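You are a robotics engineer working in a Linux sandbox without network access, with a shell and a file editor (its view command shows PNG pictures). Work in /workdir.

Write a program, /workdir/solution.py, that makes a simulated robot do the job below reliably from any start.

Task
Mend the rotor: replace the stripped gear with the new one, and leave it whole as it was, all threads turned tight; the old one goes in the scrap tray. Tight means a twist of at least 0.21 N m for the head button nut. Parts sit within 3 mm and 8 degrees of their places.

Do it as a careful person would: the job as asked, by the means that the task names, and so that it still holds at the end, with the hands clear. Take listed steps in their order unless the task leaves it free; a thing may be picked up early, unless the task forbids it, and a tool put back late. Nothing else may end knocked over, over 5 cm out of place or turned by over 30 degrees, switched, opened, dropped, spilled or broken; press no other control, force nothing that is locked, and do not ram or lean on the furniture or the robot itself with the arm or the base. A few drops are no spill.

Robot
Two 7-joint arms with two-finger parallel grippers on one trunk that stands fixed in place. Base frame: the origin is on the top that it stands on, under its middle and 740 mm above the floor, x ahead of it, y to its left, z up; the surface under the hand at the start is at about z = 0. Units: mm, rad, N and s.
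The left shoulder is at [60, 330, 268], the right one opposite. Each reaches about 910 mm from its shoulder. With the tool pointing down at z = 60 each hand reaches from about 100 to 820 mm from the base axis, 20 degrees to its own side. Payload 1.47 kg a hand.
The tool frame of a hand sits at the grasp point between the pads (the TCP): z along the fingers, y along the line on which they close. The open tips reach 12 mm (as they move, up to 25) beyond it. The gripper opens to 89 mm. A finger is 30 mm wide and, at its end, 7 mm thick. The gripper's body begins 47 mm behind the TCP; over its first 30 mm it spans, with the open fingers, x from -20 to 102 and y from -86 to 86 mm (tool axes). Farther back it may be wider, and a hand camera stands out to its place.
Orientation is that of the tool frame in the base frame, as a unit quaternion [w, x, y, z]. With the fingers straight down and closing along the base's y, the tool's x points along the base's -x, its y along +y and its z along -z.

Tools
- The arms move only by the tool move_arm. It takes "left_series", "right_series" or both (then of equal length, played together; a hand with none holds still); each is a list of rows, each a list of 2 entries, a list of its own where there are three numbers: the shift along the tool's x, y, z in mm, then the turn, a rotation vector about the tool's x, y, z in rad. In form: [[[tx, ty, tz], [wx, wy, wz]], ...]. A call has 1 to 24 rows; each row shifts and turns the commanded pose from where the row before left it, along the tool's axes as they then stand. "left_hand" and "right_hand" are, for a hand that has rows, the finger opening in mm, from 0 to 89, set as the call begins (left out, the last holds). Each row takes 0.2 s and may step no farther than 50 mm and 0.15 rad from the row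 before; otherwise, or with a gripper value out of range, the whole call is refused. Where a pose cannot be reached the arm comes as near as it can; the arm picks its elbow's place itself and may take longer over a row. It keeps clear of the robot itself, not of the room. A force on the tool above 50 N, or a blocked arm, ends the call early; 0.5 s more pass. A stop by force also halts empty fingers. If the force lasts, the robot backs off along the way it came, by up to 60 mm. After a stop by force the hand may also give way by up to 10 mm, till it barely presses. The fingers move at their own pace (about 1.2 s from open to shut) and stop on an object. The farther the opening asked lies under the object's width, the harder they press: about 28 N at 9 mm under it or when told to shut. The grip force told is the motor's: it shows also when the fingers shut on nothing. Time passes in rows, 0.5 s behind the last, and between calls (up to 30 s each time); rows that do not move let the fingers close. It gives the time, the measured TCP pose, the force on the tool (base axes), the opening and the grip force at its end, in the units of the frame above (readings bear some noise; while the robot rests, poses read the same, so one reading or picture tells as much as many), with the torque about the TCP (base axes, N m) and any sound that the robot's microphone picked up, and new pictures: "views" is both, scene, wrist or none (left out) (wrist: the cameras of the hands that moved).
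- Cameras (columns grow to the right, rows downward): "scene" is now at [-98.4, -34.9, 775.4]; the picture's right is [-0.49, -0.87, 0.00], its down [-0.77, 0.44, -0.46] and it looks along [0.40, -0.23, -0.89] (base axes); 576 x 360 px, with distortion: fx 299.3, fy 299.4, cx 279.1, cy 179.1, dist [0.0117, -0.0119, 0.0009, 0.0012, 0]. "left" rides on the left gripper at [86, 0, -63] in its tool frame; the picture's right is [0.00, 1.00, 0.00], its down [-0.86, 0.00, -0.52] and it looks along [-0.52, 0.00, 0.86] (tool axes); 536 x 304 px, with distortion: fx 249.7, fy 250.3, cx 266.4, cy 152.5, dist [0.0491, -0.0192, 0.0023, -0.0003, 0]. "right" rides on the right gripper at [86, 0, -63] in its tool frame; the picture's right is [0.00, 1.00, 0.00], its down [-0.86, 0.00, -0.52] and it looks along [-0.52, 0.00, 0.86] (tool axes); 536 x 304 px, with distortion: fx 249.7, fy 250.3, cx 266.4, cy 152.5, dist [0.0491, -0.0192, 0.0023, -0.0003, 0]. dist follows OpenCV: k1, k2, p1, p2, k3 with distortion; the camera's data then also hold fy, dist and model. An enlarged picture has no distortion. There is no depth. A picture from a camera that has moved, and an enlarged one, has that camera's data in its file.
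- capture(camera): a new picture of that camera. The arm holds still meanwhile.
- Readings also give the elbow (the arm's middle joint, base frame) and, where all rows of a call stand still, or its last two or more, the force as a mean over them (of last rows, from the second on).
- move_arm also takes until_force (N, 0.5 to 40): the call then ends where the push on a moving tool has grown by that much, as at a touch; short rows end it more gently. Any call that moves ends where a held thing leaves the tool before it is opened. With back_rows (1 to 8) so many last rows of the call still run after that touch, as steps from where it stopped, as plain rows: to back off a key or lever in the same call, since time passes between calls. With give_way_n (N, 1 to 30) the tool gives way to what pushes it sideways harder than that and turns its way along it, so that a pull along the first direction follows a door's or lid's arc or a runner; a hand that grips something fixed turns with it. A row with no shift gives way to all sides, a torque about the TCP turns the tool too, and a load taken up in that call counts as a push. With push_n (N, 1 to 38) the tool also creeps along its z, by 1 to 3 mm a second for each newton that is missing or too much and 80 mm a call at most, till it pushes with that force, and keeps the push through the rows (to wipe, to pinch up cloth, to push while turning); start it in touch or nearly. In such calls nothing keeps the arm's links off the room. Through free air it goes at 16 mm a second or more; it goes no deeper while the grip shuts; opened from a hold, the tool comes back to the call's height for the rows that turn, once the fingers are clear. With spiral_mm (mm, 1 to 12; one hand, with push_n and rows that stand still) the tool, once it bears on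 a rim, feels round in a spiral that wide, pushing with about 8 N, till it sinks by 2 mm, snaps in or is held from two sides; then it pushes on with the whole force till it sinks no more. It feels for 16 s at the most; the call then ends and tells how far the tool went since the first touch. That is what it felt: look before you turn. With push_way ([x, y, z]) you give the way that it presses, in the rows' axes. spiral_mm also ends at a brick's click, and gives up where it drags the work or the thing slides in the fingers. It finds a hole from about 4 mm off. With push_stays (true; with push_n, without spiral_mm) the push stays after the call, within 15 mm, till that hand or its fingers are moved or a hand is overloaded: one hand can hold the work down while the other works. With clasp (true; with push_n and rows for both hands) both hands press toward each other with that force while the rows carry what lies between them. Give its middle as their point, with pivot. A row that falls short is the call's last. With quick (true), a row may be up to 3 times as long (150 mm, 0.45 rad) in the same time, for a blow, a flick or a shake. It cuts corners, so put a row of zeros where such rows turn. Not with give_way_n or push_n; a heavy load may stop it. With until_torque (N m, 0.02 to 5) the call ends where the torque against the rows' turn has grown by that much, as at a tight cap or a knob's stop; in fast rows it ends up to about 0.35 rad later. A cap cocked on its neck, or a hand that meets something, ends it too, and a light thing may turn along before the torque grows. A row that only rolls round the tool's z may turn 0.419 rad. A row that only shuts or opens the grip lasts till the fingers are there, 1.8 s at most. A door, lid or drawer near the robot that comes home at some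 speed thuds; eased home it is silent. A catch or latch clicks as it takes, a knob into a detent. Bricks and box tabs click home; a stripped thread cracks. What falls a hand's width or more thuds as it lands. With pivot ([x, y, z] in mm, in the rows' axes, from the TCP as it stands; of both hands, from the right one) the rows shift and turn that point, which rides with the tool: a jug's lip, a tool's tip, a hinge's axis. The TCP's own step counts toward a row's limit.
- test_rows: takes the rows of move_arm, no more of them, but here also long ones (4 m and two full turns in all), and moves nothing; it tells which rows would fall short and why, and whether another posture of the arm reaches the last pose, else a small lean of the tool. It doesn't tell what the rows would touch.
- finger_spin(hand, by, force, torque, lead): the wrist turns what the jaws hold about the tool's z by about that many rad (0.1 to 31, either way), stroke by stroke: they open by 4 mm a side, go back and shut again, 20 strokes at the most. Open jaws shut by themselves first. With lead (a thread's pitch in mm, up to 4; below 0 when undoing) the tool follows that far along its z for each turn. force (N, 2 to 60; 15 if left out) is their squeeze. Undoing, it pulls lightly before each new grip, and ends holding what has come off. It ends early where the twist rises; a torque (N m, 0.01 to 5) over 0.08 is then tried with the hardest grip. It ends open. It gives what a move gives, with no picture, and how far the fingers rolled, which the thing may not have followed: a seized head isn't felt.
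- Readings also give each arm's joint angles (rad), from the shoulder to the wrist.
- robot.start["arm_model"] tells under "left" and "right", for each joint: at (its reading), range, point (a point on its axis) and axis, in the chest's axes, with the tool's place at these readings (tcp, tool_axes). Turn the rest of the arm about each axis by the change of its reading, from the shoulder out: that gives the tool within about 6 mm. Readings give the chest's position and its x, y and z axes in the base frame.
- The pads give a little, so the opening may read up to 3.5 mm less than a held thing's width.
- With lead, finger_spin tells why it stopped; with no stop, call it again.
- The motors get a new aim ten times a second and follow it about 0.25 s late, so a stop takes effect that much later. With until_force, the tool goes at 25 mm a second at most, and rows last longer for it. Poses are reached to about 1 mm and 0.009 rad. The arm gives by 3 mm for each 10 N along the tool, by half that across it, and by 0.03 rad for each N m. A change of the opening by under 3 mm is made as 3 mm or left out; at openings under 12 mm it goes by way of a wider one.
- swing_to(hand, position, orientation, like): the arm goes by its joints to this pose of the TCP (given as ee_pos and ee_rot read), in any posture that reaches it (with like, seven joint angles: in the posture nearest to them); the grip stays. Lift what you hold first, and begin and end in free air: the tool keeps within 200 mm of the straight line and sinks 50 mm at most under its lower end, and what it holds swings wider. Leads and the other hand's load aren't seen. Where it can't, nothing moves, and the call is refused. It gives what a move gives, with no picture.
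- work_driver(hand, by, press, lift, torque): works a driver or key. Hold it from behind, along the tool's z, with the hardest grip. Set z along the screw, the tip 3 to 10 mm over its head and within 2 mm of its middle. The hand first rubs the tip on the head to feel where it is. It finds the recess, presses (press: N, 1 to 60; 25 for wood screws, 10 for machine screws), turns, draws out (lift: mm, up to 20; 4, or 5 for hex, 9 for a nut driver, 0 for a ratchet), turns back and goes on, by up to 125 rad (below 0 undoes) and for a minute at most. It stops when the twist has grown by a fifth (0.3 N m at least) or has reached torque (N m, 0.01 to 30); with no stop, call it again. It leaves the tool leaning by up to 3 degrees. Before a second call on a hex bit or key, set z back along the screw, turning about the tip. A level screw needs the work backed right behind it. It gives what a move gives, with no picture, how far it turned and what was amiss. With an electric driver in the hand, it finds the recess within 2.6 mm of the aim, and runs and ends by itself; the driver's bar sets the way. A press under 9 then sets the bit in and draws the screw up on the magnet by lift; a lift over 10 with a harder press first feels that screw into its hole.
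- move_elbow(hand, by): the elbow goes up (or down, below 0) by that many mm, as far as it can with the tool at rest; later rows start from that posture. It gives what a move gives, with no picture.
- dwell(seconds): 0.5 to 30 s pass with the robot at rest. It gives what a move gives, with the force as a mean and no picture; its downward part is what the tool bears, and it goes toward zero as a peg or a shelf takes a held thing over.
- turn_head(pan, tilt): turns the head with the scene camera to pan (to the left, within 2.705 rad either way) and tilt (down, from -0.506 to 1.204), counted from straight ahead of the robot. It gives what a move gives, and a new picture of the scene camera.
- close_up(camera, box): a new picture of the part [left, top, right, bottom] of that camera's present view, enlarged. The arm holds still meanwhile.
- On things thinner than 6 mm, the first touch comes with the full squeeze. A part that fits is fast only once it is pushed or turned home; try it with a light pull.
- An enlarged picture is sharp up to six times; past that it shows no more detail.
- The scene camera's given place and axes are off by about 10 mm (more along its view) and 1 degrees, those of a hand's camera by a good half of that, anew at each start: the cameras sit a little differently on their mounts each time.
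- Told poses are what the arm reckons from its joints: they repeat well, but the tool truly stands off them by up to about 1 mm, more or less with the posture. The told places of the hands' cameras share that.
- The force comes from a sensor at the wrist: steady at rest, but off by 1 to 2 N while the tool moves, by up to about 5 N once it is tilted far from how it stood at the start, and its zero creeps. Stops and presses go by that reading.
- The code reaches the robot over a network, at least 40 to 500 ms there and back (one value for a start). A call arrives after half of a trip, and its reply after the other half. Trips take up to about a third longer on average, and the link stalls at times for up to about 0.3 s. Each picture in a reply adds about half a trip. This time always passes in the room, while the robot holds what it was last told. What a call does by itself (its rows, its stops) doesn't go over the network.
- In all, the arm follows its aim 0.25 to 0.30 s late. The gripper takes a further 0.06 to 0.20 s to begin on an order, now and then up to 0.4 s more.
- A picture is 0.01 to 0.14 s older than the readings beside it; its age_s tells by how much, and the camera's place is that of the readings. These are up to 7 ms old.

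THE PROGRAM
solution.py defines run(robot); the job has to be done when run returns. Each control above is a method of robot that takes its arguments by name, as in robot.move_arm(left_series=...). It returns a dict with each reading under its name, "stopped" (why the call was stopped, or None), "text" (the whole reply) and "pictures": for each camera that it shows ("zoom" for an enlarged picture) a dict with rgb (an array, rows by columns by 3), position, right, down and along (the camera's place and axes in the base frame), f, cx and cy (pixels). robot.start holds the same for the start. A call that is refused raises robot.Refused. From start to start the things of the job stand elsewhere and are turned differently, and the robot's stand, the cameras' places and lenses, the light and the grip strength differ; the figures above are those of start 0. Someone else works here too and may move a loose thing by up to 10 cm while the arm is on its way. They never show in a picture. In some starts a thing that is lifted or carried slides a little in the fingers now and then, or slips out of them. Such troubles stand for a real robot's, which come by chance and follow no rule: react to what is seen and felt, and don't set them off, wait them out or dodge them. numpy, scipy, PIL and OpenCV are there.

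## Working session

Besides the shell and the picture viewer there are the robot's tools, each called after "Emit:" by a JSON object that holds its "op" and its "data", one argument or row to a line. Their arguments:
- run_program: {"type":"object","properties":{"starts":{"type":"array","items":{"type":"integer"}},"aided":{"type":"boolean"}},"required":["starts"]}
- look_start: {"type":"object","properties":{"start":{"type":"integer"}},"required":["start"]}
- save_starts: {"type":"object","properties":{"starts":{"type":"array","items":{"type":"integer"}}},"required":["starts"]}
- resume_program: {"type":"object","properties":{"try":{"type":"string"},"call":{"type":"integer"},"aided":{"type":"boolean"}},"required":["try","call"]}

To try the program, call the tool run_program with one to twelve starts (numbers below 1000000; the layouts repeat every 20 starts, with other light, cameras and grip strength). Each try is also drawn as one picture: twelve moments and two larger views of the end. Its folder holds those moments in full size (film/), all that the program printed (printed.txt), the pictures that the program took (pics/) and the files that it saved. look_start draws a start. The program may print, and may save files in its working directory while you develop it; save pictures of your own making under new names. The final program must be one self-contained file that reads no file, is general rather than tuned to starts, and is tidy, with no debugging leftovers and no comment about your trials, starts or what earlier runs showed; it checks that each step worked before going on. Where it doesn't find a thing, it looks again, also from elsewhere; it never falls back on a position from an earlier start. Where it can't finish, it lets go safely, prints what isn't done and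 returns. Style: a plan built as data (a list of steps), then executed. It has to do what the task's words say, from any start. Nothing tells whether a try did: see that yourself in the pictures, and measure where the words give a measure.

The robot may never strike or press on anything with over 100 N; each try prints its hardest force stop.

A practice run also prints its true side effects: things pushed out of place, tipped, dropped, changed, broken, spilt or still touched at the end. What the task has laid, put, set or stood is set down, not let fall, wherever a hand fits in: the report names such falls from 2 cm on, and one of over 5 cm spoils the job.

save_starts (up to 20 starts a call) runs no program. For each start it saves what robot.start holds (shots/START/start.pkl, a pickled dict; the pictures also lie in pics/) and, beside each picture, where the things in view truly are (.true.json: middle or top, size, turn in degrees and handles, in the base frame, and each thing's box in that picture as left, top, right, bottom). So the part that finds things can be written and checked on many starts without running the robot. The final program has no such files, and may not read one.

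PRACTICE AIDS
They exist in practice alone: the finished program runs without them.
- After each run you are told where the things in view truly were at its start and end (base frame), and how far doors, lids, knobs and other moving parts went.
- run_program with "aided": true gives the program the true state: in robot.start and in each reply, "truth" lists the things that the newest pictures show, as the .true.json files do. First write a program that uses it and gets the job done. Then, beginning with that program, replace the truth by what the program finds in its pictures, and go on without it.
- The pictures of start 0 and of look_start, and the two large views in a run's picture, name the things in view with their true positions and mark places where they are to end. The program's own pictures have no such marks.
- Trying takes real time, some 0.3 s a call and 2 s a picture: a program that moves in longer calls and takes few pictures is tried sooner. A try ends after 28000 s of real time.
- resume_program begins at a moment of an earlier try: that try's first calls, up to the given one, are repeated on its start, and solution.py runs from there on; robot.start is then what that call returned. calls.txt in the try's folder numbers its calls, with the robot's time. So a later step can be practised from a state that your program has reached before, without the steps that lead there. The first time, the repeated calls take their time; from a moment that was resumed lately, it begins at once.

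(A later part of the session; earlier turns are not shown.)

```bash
                            room.around(spots[:, None] + carry(way, hand))], axis=0)
            stretch = np.linalg.norm((spots + carry(way @ tool, (0, 0, -250)))[:, :2] - self.arm.shoulder, axis=1)
            merit = np.minimum(space, 18) + 0.01 * spots @ (1, 0.6, 0) - 0.06 * (stretch - 590).clip(0)
            for index in np.argsort(-merit)[:60]:
                pose = frame(spots[index]) @ way
                wrist = abs(self.arm.wrist(pose @ tool))
                if space[index] > 5 and wrist < 1.4 and self.arm.reaches(raised(pose @ tool, 55)):
                    options.append((merit[index] - 0.2 * wrist, pose))
        if not options:
            raise Trouble(f"there is no room for the {name}")
        return max(options, key=lambda option: option[0])[1]

    def check_grip(self):
        if not self.arm.squeezing:
            raise Trouble(f"the {self.held} has slipped from the fingers")

    def check_hold(self):
        """See whether the part has slid or turned in the fingers, and allow for it; false if it lies amiss."""
        self.check_grip()
        name, believed = self.held, self.carried()
        picture = self.eye.take_shape(SHAPES[name], believed, 8)
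        pose, agree = fit(SHAPES[name], believed, [picture], (0.7, 0.7, 5, 0, 0, 0.1 * (name == "new gear")), reach=8)
        if name == "swashplate" and self.grasp.mounts:
            pose = pin_turned(pose, [picture])
        if pose is None or agree < 0.4:
            return False
        change = inverse(believed) @ pose
        self.hold = self.hold @ upright(0, 0, change[2, 3] * (change[2, 3] < -2), yaw_of(change) * (abs(yaw_of(change)) > 0.02))
        return True

    def close_on(self, name, grasp, fixed=False):
        (self.arm.grip_fixed if fixed else self.arm.grip)(grasp.width - 11)
        if not self.arm.squeezing or abs(self.arm.gap - grasp.width + 0.5) > 3:
            raise Trouble(f"the fingers did not find the {name}")
        self.grasp = grasp

    def let_go(self):
        self.arm.grip(self.grasp.width + WIDE - 2)
        self.held = None

    def reach_down(self, name, goal):
        if self.arm.feel(goal, 5):
            if distance(self.arm.pose, goal) > 2.5:
                raise Trouble(f"the fingers met something beside the {name}")
            self.arm.go(raised(self.arm.aim, 1.5))

    def over_mast(self, name, tool, **options):
        """Go above a part's seat, with the rotor seen to be in its place."""
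        self.arm.travel(at_height(self.seat(name) @ tool, CRUISE), **options)
        if not self.rotor_in_place():
            self.find_rotor()
            self.arm.travel(at_height(self.seat(name) @ tool, CRUISE), **options)

    def take_off(self, name):
        grasp, tool = GRASPS[name][0], self.usual_tool(name)
        self.over_mast(name, at_height(self.stack[name], 0) @ tool, gap=grasp.width + WIDE)
        self.reach_down(name, self.stand @ self.stack[name] @ tool)
        self.close_on(name, grasp, fixed=True)
        self.held, self.hold = name, inverse(self.arm.pose) @ self.stand @ self.stack.pop(name)
        self.draw_off()

    def draw_off(self):
        """Lift the held part off the mast, easing it where it binds."""
        clear = self.arm.pose[2, 3] + self.stand[2, 3] + MAST_TOP + 10 - self.carried()[2, 3]
        for _ in range(8):
            bound = self.arm.pose[2, 3] < clear - 2 and self.arm.feel(at_height(self.arm.aim, clear), 9)
            if not bound:
                return
            self.arm.play([STILL] * 4, give_way_n=1)
            self.check_grip()
        raise Trouble(f"the {self.held} binds on the mast")

    def pick_up(self, name):
        self.locate(name)
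        pose, grasp, goal, opening = self.best_grasp(name)
        self.failed.append(goal)
        across = goal[:3, 1]
        self.arm.travel(frame(45 * (UP - across[2] * across)) @ goal, gap=opening)
        if not self.still_there(name):
            raise Trouble(f"the {name} is no longer where it was")
        self.reach_down(name, goal)
        if not self.still_there(name):
            raise Trouble(f"the {name} is no longer where it was")
        self.close_on(name, grasp)
        self.failed.clear()
        off = inverse(self.arm.pose) @ goal
        self.held, self.hold = name, frame(off[:3, 3] * (1, 0, 1), turn_of(off) * (0, 1, 0)) @ inverse(goal) @ pose
        del self.loose[name]
        self.arm.move(raised(self.arm.aim, 20), step=10)

    def get_hold(self, name):
        if name in self.stack:
            self.take_off(name)
        elif name in self.loose:
            self.pick_up(name)

    def set_down(self, pose):
        """Lower the held part until it stands at the pose, and let go of it."""
        name = self.held
        self.arm.travel(raised(pose @ inverse(self.hold), 55), CARRYING)
        doubt = 5 if self.check_hold() else 25
        goal = pose @ inverse(self.hold)
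        touched = self.arm.feel(raised(goal, -5 - doubt), 2.5)
        self.check_grip()
        if not touched or self.arm.pose[2, 3] > goal[2, 3] + doubt:
            raise Trouble(f"the {name} did not come to stand where it should")
        self.loose[name] = upright(*self.carried()[:2, 3], pose[2, 3], yaw_of(self.carried()))
        self.let_go()
        self.arm.move(raised(self.arm.aim, 40), step=20)
        if not self.still_there(name):
            self.locate(name)

    def take_for_mounting(self, name):
        """Take a part in a grasp that serves at the mast, putting it down in between where need be."""
        for _ in range(4):
            if self.held:
                self.set_down(self.free_spot(name))
            self.get_hold(name)
            if self.grasp.mounts and self.arm.reaches(self.seat(name) @ inverse(self.hold)):
                return
        raise Trouble(f"there is no good grasp on the {name}")

    def above_seat(self):
        return self.carried()[2, 3] - self.seat(self.held)[2, 3]

    def slide_on(self, name, rest=0.0):
        """Thread the held part onto the mast until it bears, rest above its seat."""
        self.over_mast(name, inverse(self.hold), step=CARRYING)
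        if not self.check_hold():
            raise Trouble(f"the {name} lies amiss in the fingers")
        self.arm.move(raised(self.seat(name), MAST_TOP + 10 - SEATS[name]) @ inverse(self.hold))
        wiggle = {"bridge": 0.02, "swashplate": 0.045, "hub": 0.045}.get(name, 0.0)
        for turn in (0, 0, 1, -1, 2, -2):
            if self.above_seat() < MAST_TOP - SEATS[name] + 5:
                line = turned(self.seat(name), turn * wiggle) @ inverse(self.hold)
                self.arm.feel(at_height(line, self.arm.pose[2, 3] + 4), 8)
            if self.sink(name, rest):
                return
        raise Trouble(f"the {name} does not go down to its seat")

    def sink(self, name, rest):
        """Lower the held part on the mast, feeling round wherever it catches; true if it got all the way."""
        for _ in range(6):
            before = self.above_seat()
            touched = self.arm.feel(raised(self.arm.aim, -before - 5), 4)
            self.check_grip()
            if not touched:
                raise Trouble(f"the {name} missed the mast")
            if self.above_seat() > rest + 2.2:
                at_tip = SEATS[name] + self.above_seat() > MAST_TOP - 16
                self.arm.press([STILL] * 4, 4, spiral_mm=4 if at_tip else 2)
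                self.check_grip()
            if self.above_seat() < rest + 2.2 or self.above_seat() > before - 1:
                break
        return self.above_seat() < rest + (4 if name == "nut" else 7)


EOF
cat > src/f3_job.py <<'EOF'
# ---------------------------------------------------------------- the job

PITCH = 0.8
STROKE = 4.0
LEAD = PITCH * STROKE / (2 * np.pi)
THREAD = 5.0  # how far above its seat the nut rests before it is turned
TIGHT = 0.21
TIGHTEN_TO = 0.30
TRIES = 6


class Job(Handler):
    """The steps. Each can be begun again from wherever its part has got to."""

    def get_ready(self):
        idle, aside = Arm(self.arm.robot, "left"), np.array([250.0, 540.0, 420.0])
        idle.move(at_height(idle.aim, max(idle.aim[2, 3], 400)))
        idle.move(frame(aside) @ pointing_down(idle.easy_heading(aside) + idle.wrist(idle.aim)))
        self.arm.move(at_height(self.arm.aim, max(self.arm.aim[2, 3], 400)))
        self.arm.unwind(self.eye.viewpoint(np.array([*LOOKOUTS[0], BOARD_TOP]), np.pi, 480, 1.4))

    def survey(self):
        pictures = self.find_rotor(calibrate=True)
        for name in ("tray", "new gear"):
            pose = self.spot(name, pictures)
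            if pose is None:
                self.search_for(name)
            else:
                self.loose[name] = pose
        board = SHAPES["board"]
        self.board = best_of(board, likely_places(board, np.pi, [0], pictures, []), pictures, self.in_view())
        if self.board is None:
            raise Trouble("the board is nowhere to be seen")
        self.clutter = clutter_in(pictures, self.board, self.things())

    def nut_tool(self, rise, wrist):
        """The tool's pose on the nut, rise above its seat, with the wrist turned so far."""
        place = self.seat("nut")[:3, 3] + rise * UP
        return upright(*place, self.arm.easy_heading(place) + wrist) @ GRASPS["nut"][0].tools[0]

    def grip_nut(self, rise, wrist):
        """Take a fresh grip on the nut, coming down to it first if the hand is elsewhere."""
        grasp = GRASPS["nut"][0]
        if distance(self.arm.pose, self.nut_tool(rise, wrist)) > 12:
            self.over_mast("nut", inverse(self.seat("nut")) @ self.nut_tool(0, wrist), gap=grasp.width + WIDE)
            self.reach_down("nut", self.nut_tool(rise, wrist))
        else:
            self.arm.grip(grasp.width + 10)
            self.arm.roll(self.arm.wrist(self.arm.pose) - wrist)
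            self.arm.move(self.nut_tool(rise, wrist))
        self.close_on("nut", grasp, fixed=True)

    def nut_lifts(self):
        return not self.arm.feel(raised(self.arm.aim, 6), 4)

    def nut_rise(self):
        return min(self.stack["nut"][2, 3] - SEATS["nut"], THREAD)

    def unscrew(self, name):
        if name not in self.stack:
            return
        for stroke in range(20):
            rise = min(self.nut_rise() + stroke * LEAD, THREAD)
            self.grip_nut(rise, -STROKE / 2)
            self.arm.roll(-STROKE, -LEAD)
            if rise > 3 and self.nut_lifts() and self.arm.squeezing:
                self.held, self.hold = name, inverse(self.grasp.tools[0])
                del self.stack[name]
                return
        raise Trouble("the nut does not come off")

    def set_aside(self, name):
        self.get_hold(name)
        self.set_down(self.free_spot(name))

    def scrap(self, name):
        if not self.held:
            self.locate("tray")
        self.get_hold(name)
        room, tool = self.room("tray"), inverse(self.hold)
        hand = carry(tool, hand_points(self.grasp.width + WIDE))
        places = [turned(raised(self.loose["tray"], TRAY_FLOOR), turn) for turn in np.arange(24) * np.pi / 12]
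        places = [pose for pose in places if self.arm.reaches(pose @ tool)]
        if not places:
            raise Trouble("the tray is out of reach")
        self.set_down(max(places, key=lambda pose: min(room.around(carry(pose, hand)), 20) - abs(self.arm.wrist(pose @ tool))))
        if not self.scrapped(name):
            raise Trouble(f"the {name} is not in the tray")

    def scrapped(self, name):
        self.locate("tray")
        self.locate(name)
        return distance(self.loose[name], self.loose["tray"]) < 25 and lean_of(self.loose[name]) < 0.1

    def mount(self, name):
        self.take_for_mounting(name)
        self.slide_on(name)
        if name == "new gear" and self.check_hold() and abs(yaw_between(self.carried(), self.stand)) > 0.04:
            self.arm.feel(raised(self.seat(name), self.above_seat() + 2) @ inverse(self.hold), 8)
            self.sink(name, 0)
        self.let_go()
        self.stack[name] = frame(SEATS[name] * UP)
        self.arm.move(raised(self.arm.aim, 20), step=10)
        self.arm.rise()
        if not self.sits_right(name, [self.eye.take_shape(SHAPES[name], self.seat(name), 10)]):
            if not self.find_on_mast(name) or not self.on_its_seat(name, self.stand @ self.stack[name]):
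                raise Trouble(f"the {name} does not sit right")

    def start_thread(self, name):
        """Set the nut on the mast and turn it until it holds."""
        if name in self.stack:
            self.unscrew(name)
        self.take_for_mounting(name)
        self.hold = turned(self.hold, self.arm.wrist(self.seat(name) @ inverse(self.hold)) - STROKE / 2)
        self.slide_on(name, rest=THREAD)
        for _ in range(3):
            self.arm.press([(0, 0, 0, 0, 0, STROKE / 10)] * 10, 3, until_torque=0.15)
            self.check_grip()
            if not self.nut_lifts():
                self.check_grip()
                self.held, self.stack[name] = None, frame((SEATS[name] + THREAD - LEAD) * UP)
                return
            self.arm.roll(self.arm.wrist(self.arm.pose) - STROKE / 2)
            self.sink(name, THREAD)
        raise Trouble("the nut does not catch its thread")

    def screw_down(self, name):
        if name not in self.stack:
            self.start_thread(name)
        for stroke in range(16):
            self.grip_nut(max(self.nut_rise() - stroke * LEAD, 0), STROKE / 2)
            if not self.arm.roll(STROKE, LEAD, until_torque=0.12):
                break
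        self.let_go()
        self.arm.rise()
        if not self.find_on_mast(name):
            raise Trouble("the nut is not on the mast")
        if self.nut_rise() > 2:
            self.start_thread(name)
            raise Trouble("the nut did not run down its thread")

    def tighten(self, name):
        for wrist in (1.0, 1.25, 0.9):
            self.grip_nut(0, wrist)
            twists, most = [], 0.0
            while len(twists) < 40 and most < TIGHTEN_TO:
                self.arm.play([(0, 0, 0, 0, 0, 0.035), STILL, STILL])
                twists.append(self.arm.twist)
                most = max(most, np.sum(twists[-4:]) / 4)
            if most > TIGHT + 0.04:
                self.let_go()
                self.arm.rise()
                print(f"The nut is tight at {most:.2f} N m.")
                return
        raise Trouble("the nut does not get tight")

    def inspect(self):
        views = self.rotor_views(self.stand, ((-0.5, 0.75), (0.7, 0.75)))
        amiss = [name for name in self.stack if name != "collar" and not self.sits_right(name, views)]
        if amiss:
            raise Trouble("not seen in its place: " + ", ".join(amiss))
        if not self.scrapped("old gear"):
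            self.scrap("old gear")

    def withdraw(self):
        self.arm.rise()
        self.arm.move(self.arm.within_reach(at_height(self.arm.aim, 330)), gap=89)

    def recover(self, name=None):
        """After trouble: get the hand clear, then find out afresh where things are."""
        self.arm.play([STILL] * 4)
        if self.held and not self.arm.squeezing:
            self.loose[self.held], self.held = self.carried(), None
        if self.held and distance(self.carried(), at_height(self.stand, self.carried()[2, 3])) < 20:
            self.draw_off()
        elif self.arm.squeezing and not self.held:
            self.arm.grip(self.arm.gap + NARROW)
        self.arm.rise(step=20)
        if self.board is None:
            return
        if name and not self.held and not self.find_on_mast(name):
            self.search_for(name)
        self.look_round()

    def attempt(self, action, *parts):
        """Do a step, beginning it again after trouble; true if it got done."""
        for tries in range(TRIES):
            try:
                if tries:
                    self.recover(*parts)
                getattr(self, action)(*parts)
                return True
            except (Trouble, self.arm.robot.Refused) as trouble:
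                print(f"{' '.join([action, *parts])}: {trouble}")
        return False

    def give_up(self):
        """Put down what is in the fingers and take the hand away."""
        try:
            if self.held:
                self.recover()
            if self.held:
                self.set_aside(self.held)
        except (Trouble, self.arm.robot.Refused):
            self.arm.feel(at_height(self.arm.aim, 20), 3)
        if self.arm.squeezing:
            self.arm.grip(self.arm.gap + NARROW)
        self.held = None
        self.attempt("withdraw")


PLAN = [
    ("get_ready",),
    ("survey",),
    ("unscrew", "nut"),
    ("set_aside", "nut"),
    ("set_aside", "hub"),
    ("set_aside", "driver"),
    ("set_aside", "swashplate"),
    ("set_aside", "bridge"),
    ("set_aside", "collar"),
    ("scrap", "old gear"),
    ("mount", "new gear"),
    ("mount", "collar"),
    ("mount", "bridge"),
    ("mount", "swashplate"),
    ("mount", "driver"),
    ("mount", "hub"),
    ("start_thread", "nut"),
    ("screw_down", "nut"),
    ("tighten", "nut"),
    ("inspect",),
    ("withdraw",),
]


def run(robot):
    job = Job(robot)
    for number, step in enumerate(PLAN):
        if not job.attempt(*step):
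            job.give_up()
            print("Not done: " + "; ".join(" ".join(step) for step in PLAN[number:-1]) + ".")
            return
    print("The rotor is mended.")
EOF
python3 - <<'EOF'
exec(open('/workdir/dev/ed.py').read())
sub('src/a_geom.py','import cv2\n','from itertools import product\n\nimport cv2\n')
sub('src/b_shapes.py','BOARD_TOP = 9.0\n','BOARD_TOP = 9.0\nTRAY_FLOOR = 4.0\nMAST_TOP = 157.0\n')
sub('src/f2_hands.py','''hand_points(grasp.width + WIDE)[::step]) for pose, grasp, step in
                               ((tool, self.grasp, 1), (self.usual_tool(name), GRASPS[name][0], 1))])''','''hand_points(grasp.width + WIDE)) for pose, grasp in
                               ((tool, self.grasp), (self.usual_tool(name), GRASPS[name][0]))])''')
sub('build.sh','src/[a-f]_*.py','src/[a-f]*.py')
f='dev/hooks.py'
sub(f,"            _truth(rep); _S.cpu=","""            _truth(rep); j=_S.job
            if j is not None and j.held and j.held in _S.fresh and 'right_ee_pos' in rep and name!='close_up':
                w,x,y,z=rep['right_ee_rot']; T=frame(rep['right_ee_pos'],Rotation.from_quat([x,y,z,w]).as_rotvec()); E=T@j.hold; G=_S.truth[j.held]
                d=T[:3,:3].T@(G[:3,3]-E[:3,3]); tl=_S.raw[j.held]['tilt']-np.degrees(lean_of(E)); dy=np.degrees(wrap(yaw_of(G)-yaw_of(E),2*np.pi if j.held=='swashplate' else PERIODS[j.held] or 1e-6))
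                if np.abs(d).max()>2.4 or abs(tl)>2.4 or abs(dy)>2.4: _log('      DRIFT',j.held,d.round(1),'tilt %.0f yaw %.0f'%(tl,dy))
            _S.cpu=""")
between(f,"for _n,_v in list(vars(Job)","_take=","""for _c in (Bench,Handler,Job):
  for _n,_v in list(vars(_c).items()):
    if callable(_v) and not _n.startswith('_') and _n not in('seat','rotor','things','in_view','room','usual_tool','overviews','above_seat','look_at','rotor_views','nut_tool','grip_nut','nut_rise','carried','attempt','check_grip','close_on','on_its_seat'): _wrap(_c,_n)
""")
sub(f,"        elif s.held: more","        elif name=='find_on_mast' and r: more=f\"{_show(s.stack[n])} {_err(n,s.stand@s.stack[n])}\"\n        elif s.held: more")
sub(f,"    if isinstance(x,float)","    if isinstance(x,Grasp): return f'G{x.width}{\"\" if x.mounts else \"x\"}'\n    if isinstance(x,float)")
EOF
./build.sh && python3 -m pyflakes solution.py; awk 'length>120' solution.py | wc -l
```

```text
1379 solution.py
7
python3.13: No module named pyflakes
```

```bash
cd /workdir; ls; ls src dev; wc -l src/*; cat build.sh; cat src/a_geom.py src/b_shapes.py
```

```text
build.sh
dev
pics
runs
shots
solution.py
src
src_v1
start0
dev:
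base.py
e1.py
e2.py
e3.py
e4.py
e5.py
e6.py
e7.py
ed.py
exp.py
fixstart.py
hooks.py
lg.sh
mont.py
picio.py
st4.py
vis.py

src:
a_geom.py
b_shapes.py
c_vision.py
d_search.py
e_arm.py
f1_bench.py
f2_hands.py
f3_job.py
   88 src/a_geom.py
   96 src/b_shapes.py
  188 src/c_vision.py
  174 src/d_search.py
  165 src/e_arm.py
  176 src/f1_bench.py
  248 src/f2_hands.py
  244 src/f3_job.py
 1379 total
#!/bin/bash
cd /workdir; cat src/[a-f]*.py > solution.py
[ "$1" = dev ] && cat dev/hooks.py >> solution.py
python3 -c "import ast;ast.parse(open('/workdir/solution.py').read())" && wc -l solution.py
"""Mend the rotor: strip the mast, scrap the old gear, fit the new one and rebuild the stack.

The right arm does the work and sees with its own camera. Lengths are in mm, angles in rad,
poses are 4 x 4 matrices in the base frame. A thing's own frame lies in the middle of its foot.
"""
from itertools import product

import cv2
import numpy as np
from scipy.ndimage import distance_transform_edt, map_coordinates
from scipy.spatial import ConvexHull
from scipy.spatial.transform import Rotation

UP = np.array([0.0, 0.0, 1.0])


# ---------------------------------------------------------------- geometry

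def frame(shift=(0, 0, 0), turn=(0, 0, 0)):
    pose = np.eye(4)
    pose[:3, :3] = Rotation.from_rotvec(turn).as_matrix()
    pose[:3, 3] = shift
    return pose


def upright(x, y, z, yaw=0.0):
    return frame((x, y, z), (0, 0, yaw))


def carry(pose, points):
    return np.asarray(points) @ pose[:3, :3].T + pose[:3, 3]


def inverse(pose):
    return np.linalg.inv(pose)


def raised(pose, height):
    return frame(height * UP) @ pose


def turned(pose, yaw):
    return pose @ upright(0, 0, 0, yaw)


def at_height(pose, z):
    return raised(pose, z - pose[2, 3])


def turn_of(pose):
    return Rotation.from_matrix(pose[:3, :3]).as_rotvec()


def yaw_of(pose):
    return np.arctan2(pose[1, 0], pose[0, 0])


def lean_of(pose):
    return np.arccos(np.clip(pose[2, 2], -1, 1))


def wrap(angle, period=2 * np.pi):
    return (angle + period / 2) % period - period / 2


def yaw_between(pose, goal, period=2 * np.pi):
    """The least turn that makes a thing which repeats after period (0: a round one) look as at the goal."""
    return wrap(yaw_of(goal) - yaw_of(pose), period) if period else 0.0


def turned_like(pose, goal, period):
    """The pose that looks the same as this one and has the yaw nearest to the goal's."""
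    return turned(pose, yaw_of(goal) - yaw_of(pose) - yaw_between(pose, goal, period))


def distance(a, b):
    return np.linalg.norm(a[:3, 3] - b[:3, 3])


def pointing_down(heading, dip=0.0):
    """Tool axes with the camera looking along heading; dip lowers the camera's side."""
    return frame(turn=(0, 0, heading)) @ frame(turn=(0, np.pi - dip, 0))


def heading_of(tool):
    return np.arctan2(-tool[0, 1], tool[1, 1])


# ---------------------------------------------------------------- shapes

class Solid:
    """A convex piece of a thing."""

    def __init__(self, colour, points):
        hull = ConvexHull(points)
        self.colour = colour
        self.points = hull.points[hull.vertices]
        self.planes = np.unique(hull.equations.round(4), axis=0)

    def moved(self, pose):
        return Solid(self.colour, carry(pose, self.points))

    def depth(self, origin, rays):
        """How far along each ray it is met; infinite where it is missed."""
        gap = -(self.planes[:, :3] @ origin + self.planes[:, 3])
        rate = rays @ self.planes[:, :3].T
        rate[np.abs(rate) < 1e-9] = 1e-9
        reach = gap / rate
        enter = np.where(rate < 0, reach, 0).max(1)
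        leave = np.where(rate > 0, reach, np.inf).min(1)
        return np.where(enter < leave, enter, np.inf)


def block(colour, xs, ys, zs):
    return Solid(colour, [(x, y, z) for x in xs for y in ys for z in zs])


def lathe(colour, rings, x=0.0, y=0.0, sides=24):
    angles = np.arange(sides) * 2 * np.pi / sides
    return Solid(colour, [(x + r * np.cos(a), y + r * np.sin(a), z) for r, z in rings for a in angles])


def drum(colour, radius, zs, x=0.0, y=0.0, sides=24):
    return lathe(colour, [(radius, z) for z in zs], x, y, sides)


def rod(colour, radius, span, z, yaw=0.0):
    return drum(colour, radius, span, sides=16).moved(upright(0, 0, z, yaw) @ frame(turn=(0, np.pi / 2, 0)))


def around(count, *solids):
    return [s.moved(upright(0, 0, 0, 2 * np.pi * k / count)) for k in range(count) for s in solids]


def rounded_square(colour, half, corner, zs):
    angles = np.radians(np.arange(0, 91, 30))
    rim = [(half - corner + corner * np.cos(a), half - corner + corner * np.sin(a)) for a in angles]
    return Solid(colour, [(i * x, j * y, z) for x, y in rim for i in (-1, 1) for j in (-1, 1) for z in zs])


SHAPES = {
    "nut": [drum("red", 9.5, (0, 3.3)), lathe("red", [(16, 3.3), (16, 13.2), (10, 15), (3, 16)])],
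    "hub": [block("steel", (-14, 14), (-12, 12), (0, 20)),
            *around(2, rod("teal", 9, (18.5, 46.5), 10), block("teal", (46.5, 74), (-7.7, 7.7), (2.4, 17.6)))],
    "driver": [drum("brass", 12, (0.5, 14)), *around(2, block("dark", (-4, 24), (12, 15.5), (4, 10)))],
    "swashplate": [drum("blue", 22, (0, 11.5)), drum("blue", 15, (11.5, 15.5)), drum("steel", 16, (15.5, 17.7)),
                   drum("brass", 7.7, (17.7, 24)), rod("plain", 1.8, (22, 46), 5.5, np.pi / 2)],
    "bridge": [block("red", (-8, 8), (15, 36.5), (0, 9.7)), block("red", (-76, 76), (-15, 15), (0, 9.7)),
               drum("steel", 12, (9.7, 14)), block("plain", (-8, 8), (36, 40), (0, 34)),
               *around(2, drum("hole", 3, (9.7, 9.8), x=67, sides=12))],
    "collar": [drum("brass", 10.5, (0, 13.5))],
    "old gear": [drum("tan", 49, (0, 8), sides=40), drum("plain", 14, (8, 22))],
    "new gear": [drum("plain", 49.3, (0, 7.9), sides=40), drum("white", 49.3, (7.9, 8), sides=40),
                 drum("plain", 13, (8, 22)), *around(6, drum("hole", 8.5, (8, 8.1), x=30, sides=16))],
    "tray": [rounded_square("red", 70, 13, (0, 24.5))],
    "stand": [block("dark", (-85, 85), (-60, 60), (0, 15)), block("brass", (-30, 30), (-62, -53), (15, 15.2)),
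              drum("plain", 36, (26, 34)), drum("plain", 5, (34, 157), sides=8),
              *around(2, drum("plain", 6, (15, 83), x=67, sides=8))],
    "board": [block("grey", (-365, 365), (-140, 140), (0, 9))],
}
# The turn after which a thing looks the same again; 0 for a round one.
PERIODS = {"nut": 0, "collar": 0, "swashplate": 0, "old gear": 0, "new gear": np.pi / 3, "tray": np.pi / 2,
           "hub": np.pi, "driver": np.pi, "board": np.pi, "bridge": 2 * np.pi, "stand": 2 * np.pi}

BOARD_TOP = 9.0
TRAY_FLOOR = 4.0
MAST_TOP = 157.0
SEATS = {"old gear": 34, "collar": 56, "bridge": 70, "swashplate": 84, "driver": 108, "hub": 126, "nut": 146}
SEATS["new gear"] = SEATS["old gear"]


def tip_reach(gap):
    """How far the finger tips reach beyond the TCP at an opening."""
    return np.interp(gap, [0, 21, 30, 44, 60, 89], [24.8, 25.4, 25.1, 24.0, 21.4, 12.6])


def fingers(gap, spare):
    """Both fingers in the tool frame, grown by spare."""
    tip, pad = tip_reach(gap), gap / 2
    rows = [(tip + spare, 7), (tip - 15, 13), (tip - 40, 27), (-47, 45)]
    return around(2, Solid("hand", [(x, y, z) for x in (-15 - spare, 15 + spare) for z, thick in rows
                                    for y in (pad - spare / 2, pad + thick + spare)]))
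```

```bash
cd /workdir; cat src/c_vision.py src/d_search.py
```

```text
# ---------------------------------------------------------------- pictures

def ramp(value, low, high):
    return np.clip((value - low) / (high - low), 0, 1)


SHADES = {
    "red": lambda r, g, b: ramp((r - g) / (r + 12), 0.3, 0.56),
    "teal": lambda r, g, b: ramp((np.minimum(g, 2 * g - b) - r) / (g + 12), 0.15, 0.45),
    "blue": lambda r, g, b: ramp((b - np.maximum(r, g)) / (b + 12), 0.1, 0.32),
    "brass": lambda r, g, b: ramp((g - b) / (g + 12), 0.3, 0.54),
    "tan": lambda r, g, b: ramp((g - b) / (g + 12), 0.12, 0.4) * (1 - SHADES["red"](r, g, b)),
    "grey": lambda r, g, b: 1 - ramp((np.maximum(r, g) - b) / (g + 12), 0.12, 0.32),
    "dark": lambda r, g, b: np.clip(np.log(100 / (g + 1)) / 0.47, -0.3, 2.0),
    "white": lambda r, g, b: np.clip(np.log((np.minimum(g, b) + 1) / 100) / 0.47, -0.8, 1.3),
}
ALIKE = {"white": ["white", "plain", "steel"], "brass": ["brass", "tan"], "tan": ["brass", "tan"]}


class Lens:
    """What is learnt about the hand camera: its colour cast and how it sits on its mount."""

    def __init__(self):
        self.gains = np.ones(3)
        self.mount = np.zeros(6)

    def balance(self, rgb):
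        """Scale the colours so that the grey board reads 100 in each."""
        rows, columns = rgb.shape[:2]
        pixels = cv2.blur(rgb, (3, 3))[rows // 5:rows * 2 // 3, columns // 6:-columns // 6].reshape(-1, 3) + 1.0
        warmth = np.log(pixels[:, 0] / pixels[:, 2])
        grey = np.median(pixels[np.abs(warmth) < np.percentile(np.abs(warmth), 50)], axis=0)
        self.gains = 100 / grey


def told_pose(data):
    axes = np.array([data["right"], data["down"], data["along"]]).T
    return frame(data["position"], Rotation.from_matrix(axes).as_rotvec())


class Picture:
    def __init__(self, data, tool, gap, lens):
        self.lens, self.tool, self.gap = lens, tool, gap
        self.rgb = cv2.GaussianBlur(data["rgb"].astype(np.float32), (0, 0), 0.6)
        self.focal, self.centre = data["f"], np.array([data["cx"], data["cy"]]) - 0.5
        self.size = np.array(self.rgb.shape[1::-1])
        self.told = told_pose(data)
        self.shades = {}

    def camera(self, mount=None):
        mount = self.lens.mount if mount is None else mount
        axes, pose = self.tool[:3, :3], self.told.copy()
        pose[:3, 3] += axes @ mount[:3]
        pose[:3, :3] = frame(turn=axes @ mount[3:])[:3, :3] @ pose[:3, :3]
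        return pose

    def project(self, points, mount=None):
        local = carry(inverse(self.camera(mount)), points)
        return self.centre + self.focal * local[..., :2] / np.maximum(local[..., 2:], 1.0)

    def shows(self, pixels, border=2):
        return ((pixels > border) & (pixels < self.size - 1 - border)).all(-1)

    def colours(self):
        return self.rgb * self.lens.gains

    def shade(self, colour):
        if colour not in self.shades:
            self.shades[colour] = SHADES[colour](*self.colours().transpose(2, 0, 1))
        return self.shades[colour]

    def read(self, image, pixels):
        return map_coordinates(image, [pixels[..., 1], pixels[..., 0]], order=1, mode="nearest")

    def first_met(self, pixels, scene):
        """For each pixel, the number of the nearest solid in a list of (solid, pose); -1 for none."""
        camera = self.camera()
        rays = np.c_[(pixels - self.centre) / self.focal, np.ones(len(pixels))] @ camera[:3, :3].T
        nearest, met = np.full(len(pixels), np.inf), np.full(len(pixels), -1)
        for number, (solid, pose) in enumerate(scene):
            corners = self.project(carry(pose, solid.points))
            near = np.flatnonzero(((pixels >= corners.min(0)) & (pixels <= corners.max(0))).all(1))
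            depth = solid.depth(carry(inverse(pose), camera[:3, 3]), rays[near] @ pose[:3, :3])
            closer = depth < nearest[near]
            nearest[near[closer]], met[near[closer]] = depth[closer], number
        return met

    def hand(self):
        spare = 1.5 if self.lens.mount.any() else 6.0
        return [(solid, self.tool) for solid in fingers(self.gap, spare)]


def placed(things):
    return [(solid, pose) for name, pose in things.items() for solid in SHAPES[name]]


# ---------------------------------------------------------------- matching shapes to pictures

def outline(picture, solids, pose, others):
    """Points on the visible colour borders of a shape: own place, outward normal in the picture, colour."""
    scene = [(solid, pose) for solid in solids] + others + picture.hand()
    colours = np.array([solid.colour for solid, _ in scene] + ["none"])
    points, normals, owners = [], [], []
    for number, solid in enumerate(solids):
        if solid.colour not in SHADES and solid.colour not in ("hole", "steel"):
            continue
        pixels = picture.project(carry(pose, solid.points))
        ring = ConvexHull(pixels).vertices
        ring = np.append(ring, ring[0])
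        sides = np.diff(pixels[ring], axis=0)
        lengths = np.linalg.norm(sides, axis=1)
        run = np.append(0, np.cumsum(lengths))
        steps = np.linspace(0, run[-1], int(np.clip(run[-1] / 4, 12, 120)), endpoint=False) + 0.5
        side = np.searchsorted(run, steps).clip(1, len(sides)) - 1
        points.append(np.stack([np.interp(steps, run, axis) for axis in solid.points[ring].T], 1))
        normals.append(sides[side][:, ::-1] * (1, -1) / lengths[side, None])
        owners.append(np.full(len(steps), number))
    points, normals, owners = np.concatenate(points), np.concatenate(normals), np.concatenate(owners)
    pixels = picture.project(carry(pose, points))
    probes = np.concatenate([pixels + k * normals for k in (-0.4, 0.4, -2, 2)])
    met = picture.first_met(probes, scene).reshape(4, -1)
    inner, outer = colours[met[2]], colours[met[3]]
    own = np.isin(inner, list(SHADES))
    keep = (picture.shows(pixels, 4) & (met[0] == owners) & (inner == colours[owners]) & (inner != outer)
            & (outer == colours[met[1]]) & (outer != "hand") & (own | np.isin(outer, list(SHADES)) & (met[3] < len(solids))))
    return points[keep], np.where(own[:, None], normals, -normals)[keep], np.where(own, inner, outer)[keep]


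def find_borders(picture, pixels, normals, colours, reach):
    """How far along its normal each colour really ends, in pixels; nan where no border is seen."""
    steps = np.arange(-reach - 3.0, reach + 3.1, 0.5)
    track = pixels[:, None] + steps[:, None] * normals[:, None]
    profile = np.zeros(track.shape[:2])
    for colour in set(colours):
        profile[colours == colour] = picture.read(picture.shade(colour), track[colours == colour])
    weights = np.array([[1, 2, 3, 3, 2, 0, -2, -3, -3, -2, -1]]) / 11.0
    drop = cv2.filter2D(profile, -1, weights)[:, 5:-5]
    steps, rows = steps[5:-5], np.arange(len(drop))
    best = (drop - 0.25 * np.abs(steps) / reach)[:, 1:-1].argmax(1) + 1
    before, peak, after = (drop[rows, best + k] for k in (-1, 0, 1))
    fine = np.clip(0.5 * (after - before) / np.maximum(2 * peak - before - after, 1e-6), -1, 1)
    return np.where(peak > 0.3, steps[best] + 0.5 * fine, np.nan)


def nudged(pose, change):
    return pose @ frame(change[:3], change[3:6])


def fit(solids, guess, pictures, slack, others=(), reach=6.0, calibrate=False):
    """Fit a shape's pose to the colour borders in pictures.

    slack is how far each of the pose's six numbers may plausibly be off, in its own axes. With
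    calibrate, the camera's mount is fitted too. Gives the pose and the share of borders that agree.
    """
    lens = pictures[0].lens
    slack = np.append(slack, np.array([6, 6, 6, 0.015, 0.015, 0.015]) * calibrate)
    free, state = np.flatnonzero(slack), np.append(np.zeros(6), lens.mount)
    agree = 0.0
    for share in (1, 1, 0.6, 0.4, 0.2, 0.1, 0.1):
        pose, rates, misses = nudged(guess, state), [], []
        for picture in pictures:
            points, normals, colours = outline(picture, solids, pose, list(others))
            if len(points) < 8:
                continue
            per_mm = picture.focal / distance(picture.told, pose)
            window = max(3, int(share * reach * per_mm))
            pixels = picture.project(carry(pose, points))
            misses.append(np.stack([find_borders(picture, pixels, normals, colours, window),
                                    np.full(len(points), max(window / 4, 0.4 * per_mm)),
                                    np.full(len(points), max(1.5, 0.8 * per_mm))], 1))
            tries = [state + 1e-3 * slack * (np.arange(12) == k) for k in free]
            rates.append(np.stack([((picture.project(carry(nudged(guess, s), points), s[6:]) - pixels)
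                                    * normals).sum(1) * 1e3 for s in tries], 1))
        if not misses:
            return guess, 0.0
        (miss, scale, limit), rate = np.concatenate(misses).T, np.concatenate(rates)
        seen, step = ~np.isnan(miss), np.zeros(len(free))
        miss = np.where(seen, miss, 0)
        for _ in range(4):
            weight = seen / (1 + ((miss - rate @ step) / scale) ** 2) / (3 * scale) ** 2
            step = np.linalg.solve(rate.T * weight @ rate + np.eye(len(free)),
                                   rate.T * weight @ miss - state[free] / slack[free])
        state[free] += step * slack[free]
        lens.mount = state[6:].copy()
        agree = np.mean(seen & (np.abs(miss - rate @ step) < limit))
    return nudged(guess, state), agree


def pin_turned(pose, pictures):
    """The swashplate's pose, turned to where its steel pin is seen; None if it is not seen."""
    turns, across = np.arange(-np.pi, np.pi, 0.005), np.linspace(-3.9, 3.9, 27)
    x, y = np.meshgrid(across, np.arange(27, 45, 1.5))
    cos, sin = np.cos(turns)[:, None, None], np.sin(turns)[:, None, None]
    points = carry(pose, np.stack([cos * x - sin * y, sin * x + cos * y, 5.5 + 0 * cos * x], -1))
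    weights = np.interp(np.abs(across[1:] + across[:-1]) / 2, (1.9, 2.7), (1, -1))
    score = np.zeros(len(turns))
    for picture in pictures:
        pixels = picture.project(points)
        middle = pixels[:, :, 13].reshape(-1, 2)
        visible = picture.shows(middle) & (picture.first_met(middle, picture.hand()) < 0)
        light = picture.read(np.log(picture.rgb[..., 1] + 10), pixels) * visible.reshape(len(turns), -1, 1)
        streaks = np.sqrt(np.abs(np.median(np.diff(light), axis=1))) * weights
        score += np.minimum(streaks[:, :13].sum(1), streaks[:, 13:].sum(1)) + streaks.sum(1) / 2
    score = np.convolve(score, np.hanning(9) / 4, "same")
    return turned(pose, turns[score.argmax()]) if score.max() > 1.4 else None


# ---------------------------------------------------------------- the table from above

CELL = 2.0
CORNER = np.array([0.0, -700.0])
GRID = np.stack(np.meshgrid(*[low + CELL * np.arange(n) for low, n in zip(CORNER, (330, 600))], indexing="ij"), -1)


def cells(points):
    index = np.rint((points[..., :2] - CORNER) / CELL).astype(int)
    return index[..., 0].clip(0, GRID.shape[0] - 1), index[..., 1].clip(0, GRID.shape[1] - 1)


def paint(image, spots, value):
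    """Fill the convex hull of spots, given as (column, row)."""
    hull = cv2.convexHull(np.rint(spots * 16).clip(-1e6, 1e6).astype(np.int32))
    return cv2.fillConvexPoly(image, hull, value, shift=4)


def from_above(pictures, image_of, z, hidden, grid=GRID):
    """An image laid onto the level z; 0 where the hand or a hidden solid is in the way."""
    total, count = np.zeros((2, *grid.shape[:2]), np.float32)
    for picture in pictures:
        covered = np.zeros(picture.rgb.shape[:2], np.float32)
        for solid, pose in hidden + picture.hand():
            paint(covered, picture.project(carry(pose, solid.points)), 1)
        pixels = picture.project(np.dstack([grid, np.full(grid.shape[:2], z)]))
        seen = picture.shows(pixels) & (picture.read(cv2.dilate(covered, np.ones((5, 5))), pixels) == 0)
        total += seen * picture.read(image_of(picture), pixels)
        count += seen
    return total / np.maximum(count, 1)


def templates(solids, period):
    """A shape seen from above: for each yaw, a filter for each colour that favours it inside and not beside."""
    half = int(max(np.hypot(*solid.points[:, :2].T).max() for solid in solids) / CELL) + 7
    for yaw in np.arange(0, period or 0.01, min(0.17, 6 / half)):
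        plan = np.zeros((2 * half + 1,) * 2, np.uint8)
        for number, solid in enumerate(solids):
            paint(plan, carry(upright(0, 0, 0, yaw), solid.points)[:, 1::-1] / CELL + half, number + 1)
        colours, filters = np.array(["none"] + [solid.colour for solid in solids])[plan], {}
        for colour in set(colours.flat) & set(SHADES):
            inside = (colours == colour).astype(np.float32)
            beside = cv2.dilate(inside, cv2.getStructuringElement(cv2.MORPH_ELLIPSE, (11, 11))) - inside
            filters[colour] = (inside / inside.sum() - beside / beside.sum()) * np.sqrt(inside.sum())
        total = sum(kernel.clip(0).sum() for kernel in filters.values())
        yield yaw, {colour: kernel / total for colour, kernel in filters.items()}


def likely_places(solids, period, levels, pictures, known, near=None):
    """The few upright poses at which a shape's colours match the pictures best, with their scores.

    Known solids of a like colour are left out of account. near is a point and a distance to keep within.
    """
    solids = sorted(solids, key=lambda solid: solid.points[:, 2].max())
    tops = {solid.colour: solid.points[:, 2].max() - 1 for solid in solids[::-1] if solid.colour in SHADES}
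    filters, grid, allowed = list(templates(solids, period)), GRID, True
    if near:
        point, span = near
        rows, columns = cells(point + (span + 90) * np.array([[-1], [1]]))
        grid = GRID[rows[0]:rows[1] + 1, columns[0]:columns[1] + 1]
        allowed = np.linalg.norm(grid - point[:2], axis=-1) < span
    found = []
    for level in levels:
        views = {}
        for colour, top in tops.items():
            hidden = [(solid, pose) for solid, pose in known if solid.colour in ALIKE.get(colour, [colour])]
            views[colour] = from_above(pictures, lambda picture: picture.shade(colour), level + top, hidden, grid)
        for yaw, kernels in filters:
            score = allowed * sum(cv2.filter2D(views[colour], -1, kernel, borderType=cv2.BORDER_CONSTANT)
                                  for colour, kernel in kernels.items())
            for _ in range(3):
                row, column = np.unravel_index(score.argmax(), score.shape)
                found.append((score[row, column], upright(*grid[row, column], level, yaw)))
                score[max(row - 10, 0):row + 11, max(column - 10, 0):column + 11] = 0
    places = []
    for score, pose in sorted(found, key=lambda entry: -entry[0]):
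        if score > 0.28 and all(distance(pose, other) > 20 or abs(yaw_between(pose, other, period)) > 2
                                for _, other in places):
            places.append((score, pose))
    return places[:3]


def best_of(solids, places, pictures, others):
    """The best fitting of some likely places, or None where none fits."""
    best, place = 0.0, None
    for score, guess in places:
        pose, agree = fit(solids, guess, pictures, (10, 10, 3, 0, 0, 0.2), others, reach=10)
        if agree > 0.42 and agree + score > best:
            best, place = agree + score, pose
    return place


def clutter_in(pictures, board, things):
    """Where on the board something coloured stands that is none of the known things."""
    def tint(picture):
        warmth = np.log((picture.rgb[..., 0] + 5) / (picture.rgb[..., 2] + 5))
        usual = (cv2.medianBlur(np.uint8(np.clip(128 + 200 * warmth, 0, 255)), 41) - 128.0) / 200
        return np.abs(warmth - usual).astype(np.float32)

    return (from_above(pictures, tint, BOARD_TOP, placed(things)) > 0.2) & (board_margin(board) > 12)


def board_margin(board):
    """For each cell, how far inside the board's edge it lies."""
    local = carry(inverse(board), np.dstack([GRID, 0 * GRID[..., 0]]))[..., :2]
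    return (SHAPES["board"][0].points[:, :2].max(0) - np.abs(local)).min(-1)


# ---------------------------------------------------------------- room for the hand

def hand_points(gap):
    """Points on the underside of the fingers, the gripper and its camera, in the tool frame."""
    tip, pad = tip_reach(gap), gap / 2
    points = [(x, side * (pad + out), z) for x in np.linspace(-15, 15, 5) for side in (-1, 1)
              for out, z in ((0, tip), (7, tip), (13, tip - 15), (20, tip - 28), (27, tip - 40), (43, -47))]
    for xs, ys, zs in (((-24, 24), 45, (-47, -110, -170)), ((62, 108), 24, (-47, -95)), ((-56, -32), 25, (-82,))):
        points += [(x, y, z) for x in np.linspace(*xs, 5) for y in np.linspace(-ys, ys, 7) for z in zs]
    return np.array(points)


def foot_points(name):
    """Points that cover a thing's underside, in its own frame."""
    plan = np.zeros((101, 101), np.uint8)
    for solid in SHAPES[name]:
        paint(plan, solid.points[:, 1::-1] / CELL + 50, 1)
    chosen = plan - cv2.erode(plan, np.ones((3, 3)))
    chosen[::2, ::2], chosen[1::2, 1::2] = 0, 0
    chosen[::4, ::4] |= plan[::4, ::4]
    return np.c_[(np.argwhere(chosen) - 50) * CELL, np.full(chosen.sum(), 2.0)]


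class Room:
    """How far points are, sideways, from anything that reaches up to them; below 0 inside it."""

    LEVELS = np.array([3, 9.2, 20, 24, 28, 32, 36, 44, 55, 70, 85, 100, 120, 150, 180, 220])

    def __init__(self, scene, board, clutter):
        far_edge = carry(board, SHAPES["board"][0].points)[:, 0].max()
        heights = np.clip((GRID[..., 0] - far_edge - 8) / 0.45, 0, 270)  # the leaflet leans back behind the board
        heights[board_margin(board) > 0] = BOARD_TOP
        heights[clutter] = BOARD_TOP + 13
        for y in (-330, 0, 330):  # the robot's own feet
            heights[np.hypot(GRID[..., 0] - 40, GRID[..., 1] - y) < 60] = 270
        for solid, pose in scene:
            points = carry(pose, solid.points)
            cover = paint(np.zeros(heights.shape), (points[:, :2] - CORNER)[:, ::-1] / CELL, points[:, 2].max())
            heights = np.maximum(heights, cover)
        self.gaps = CELL * np.stack([distance_transform_edt(heights < level) - distance_transform_edt(heights >= level)
                                     for level in self.LEVELS])

    def around(self, points):
        level = (np.searchsorted(self.LEVELS, points[..., 2] - 1, "right") - 1).clip(0)
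        return self.gaps[(level, *cells(points))].min(-1)
```

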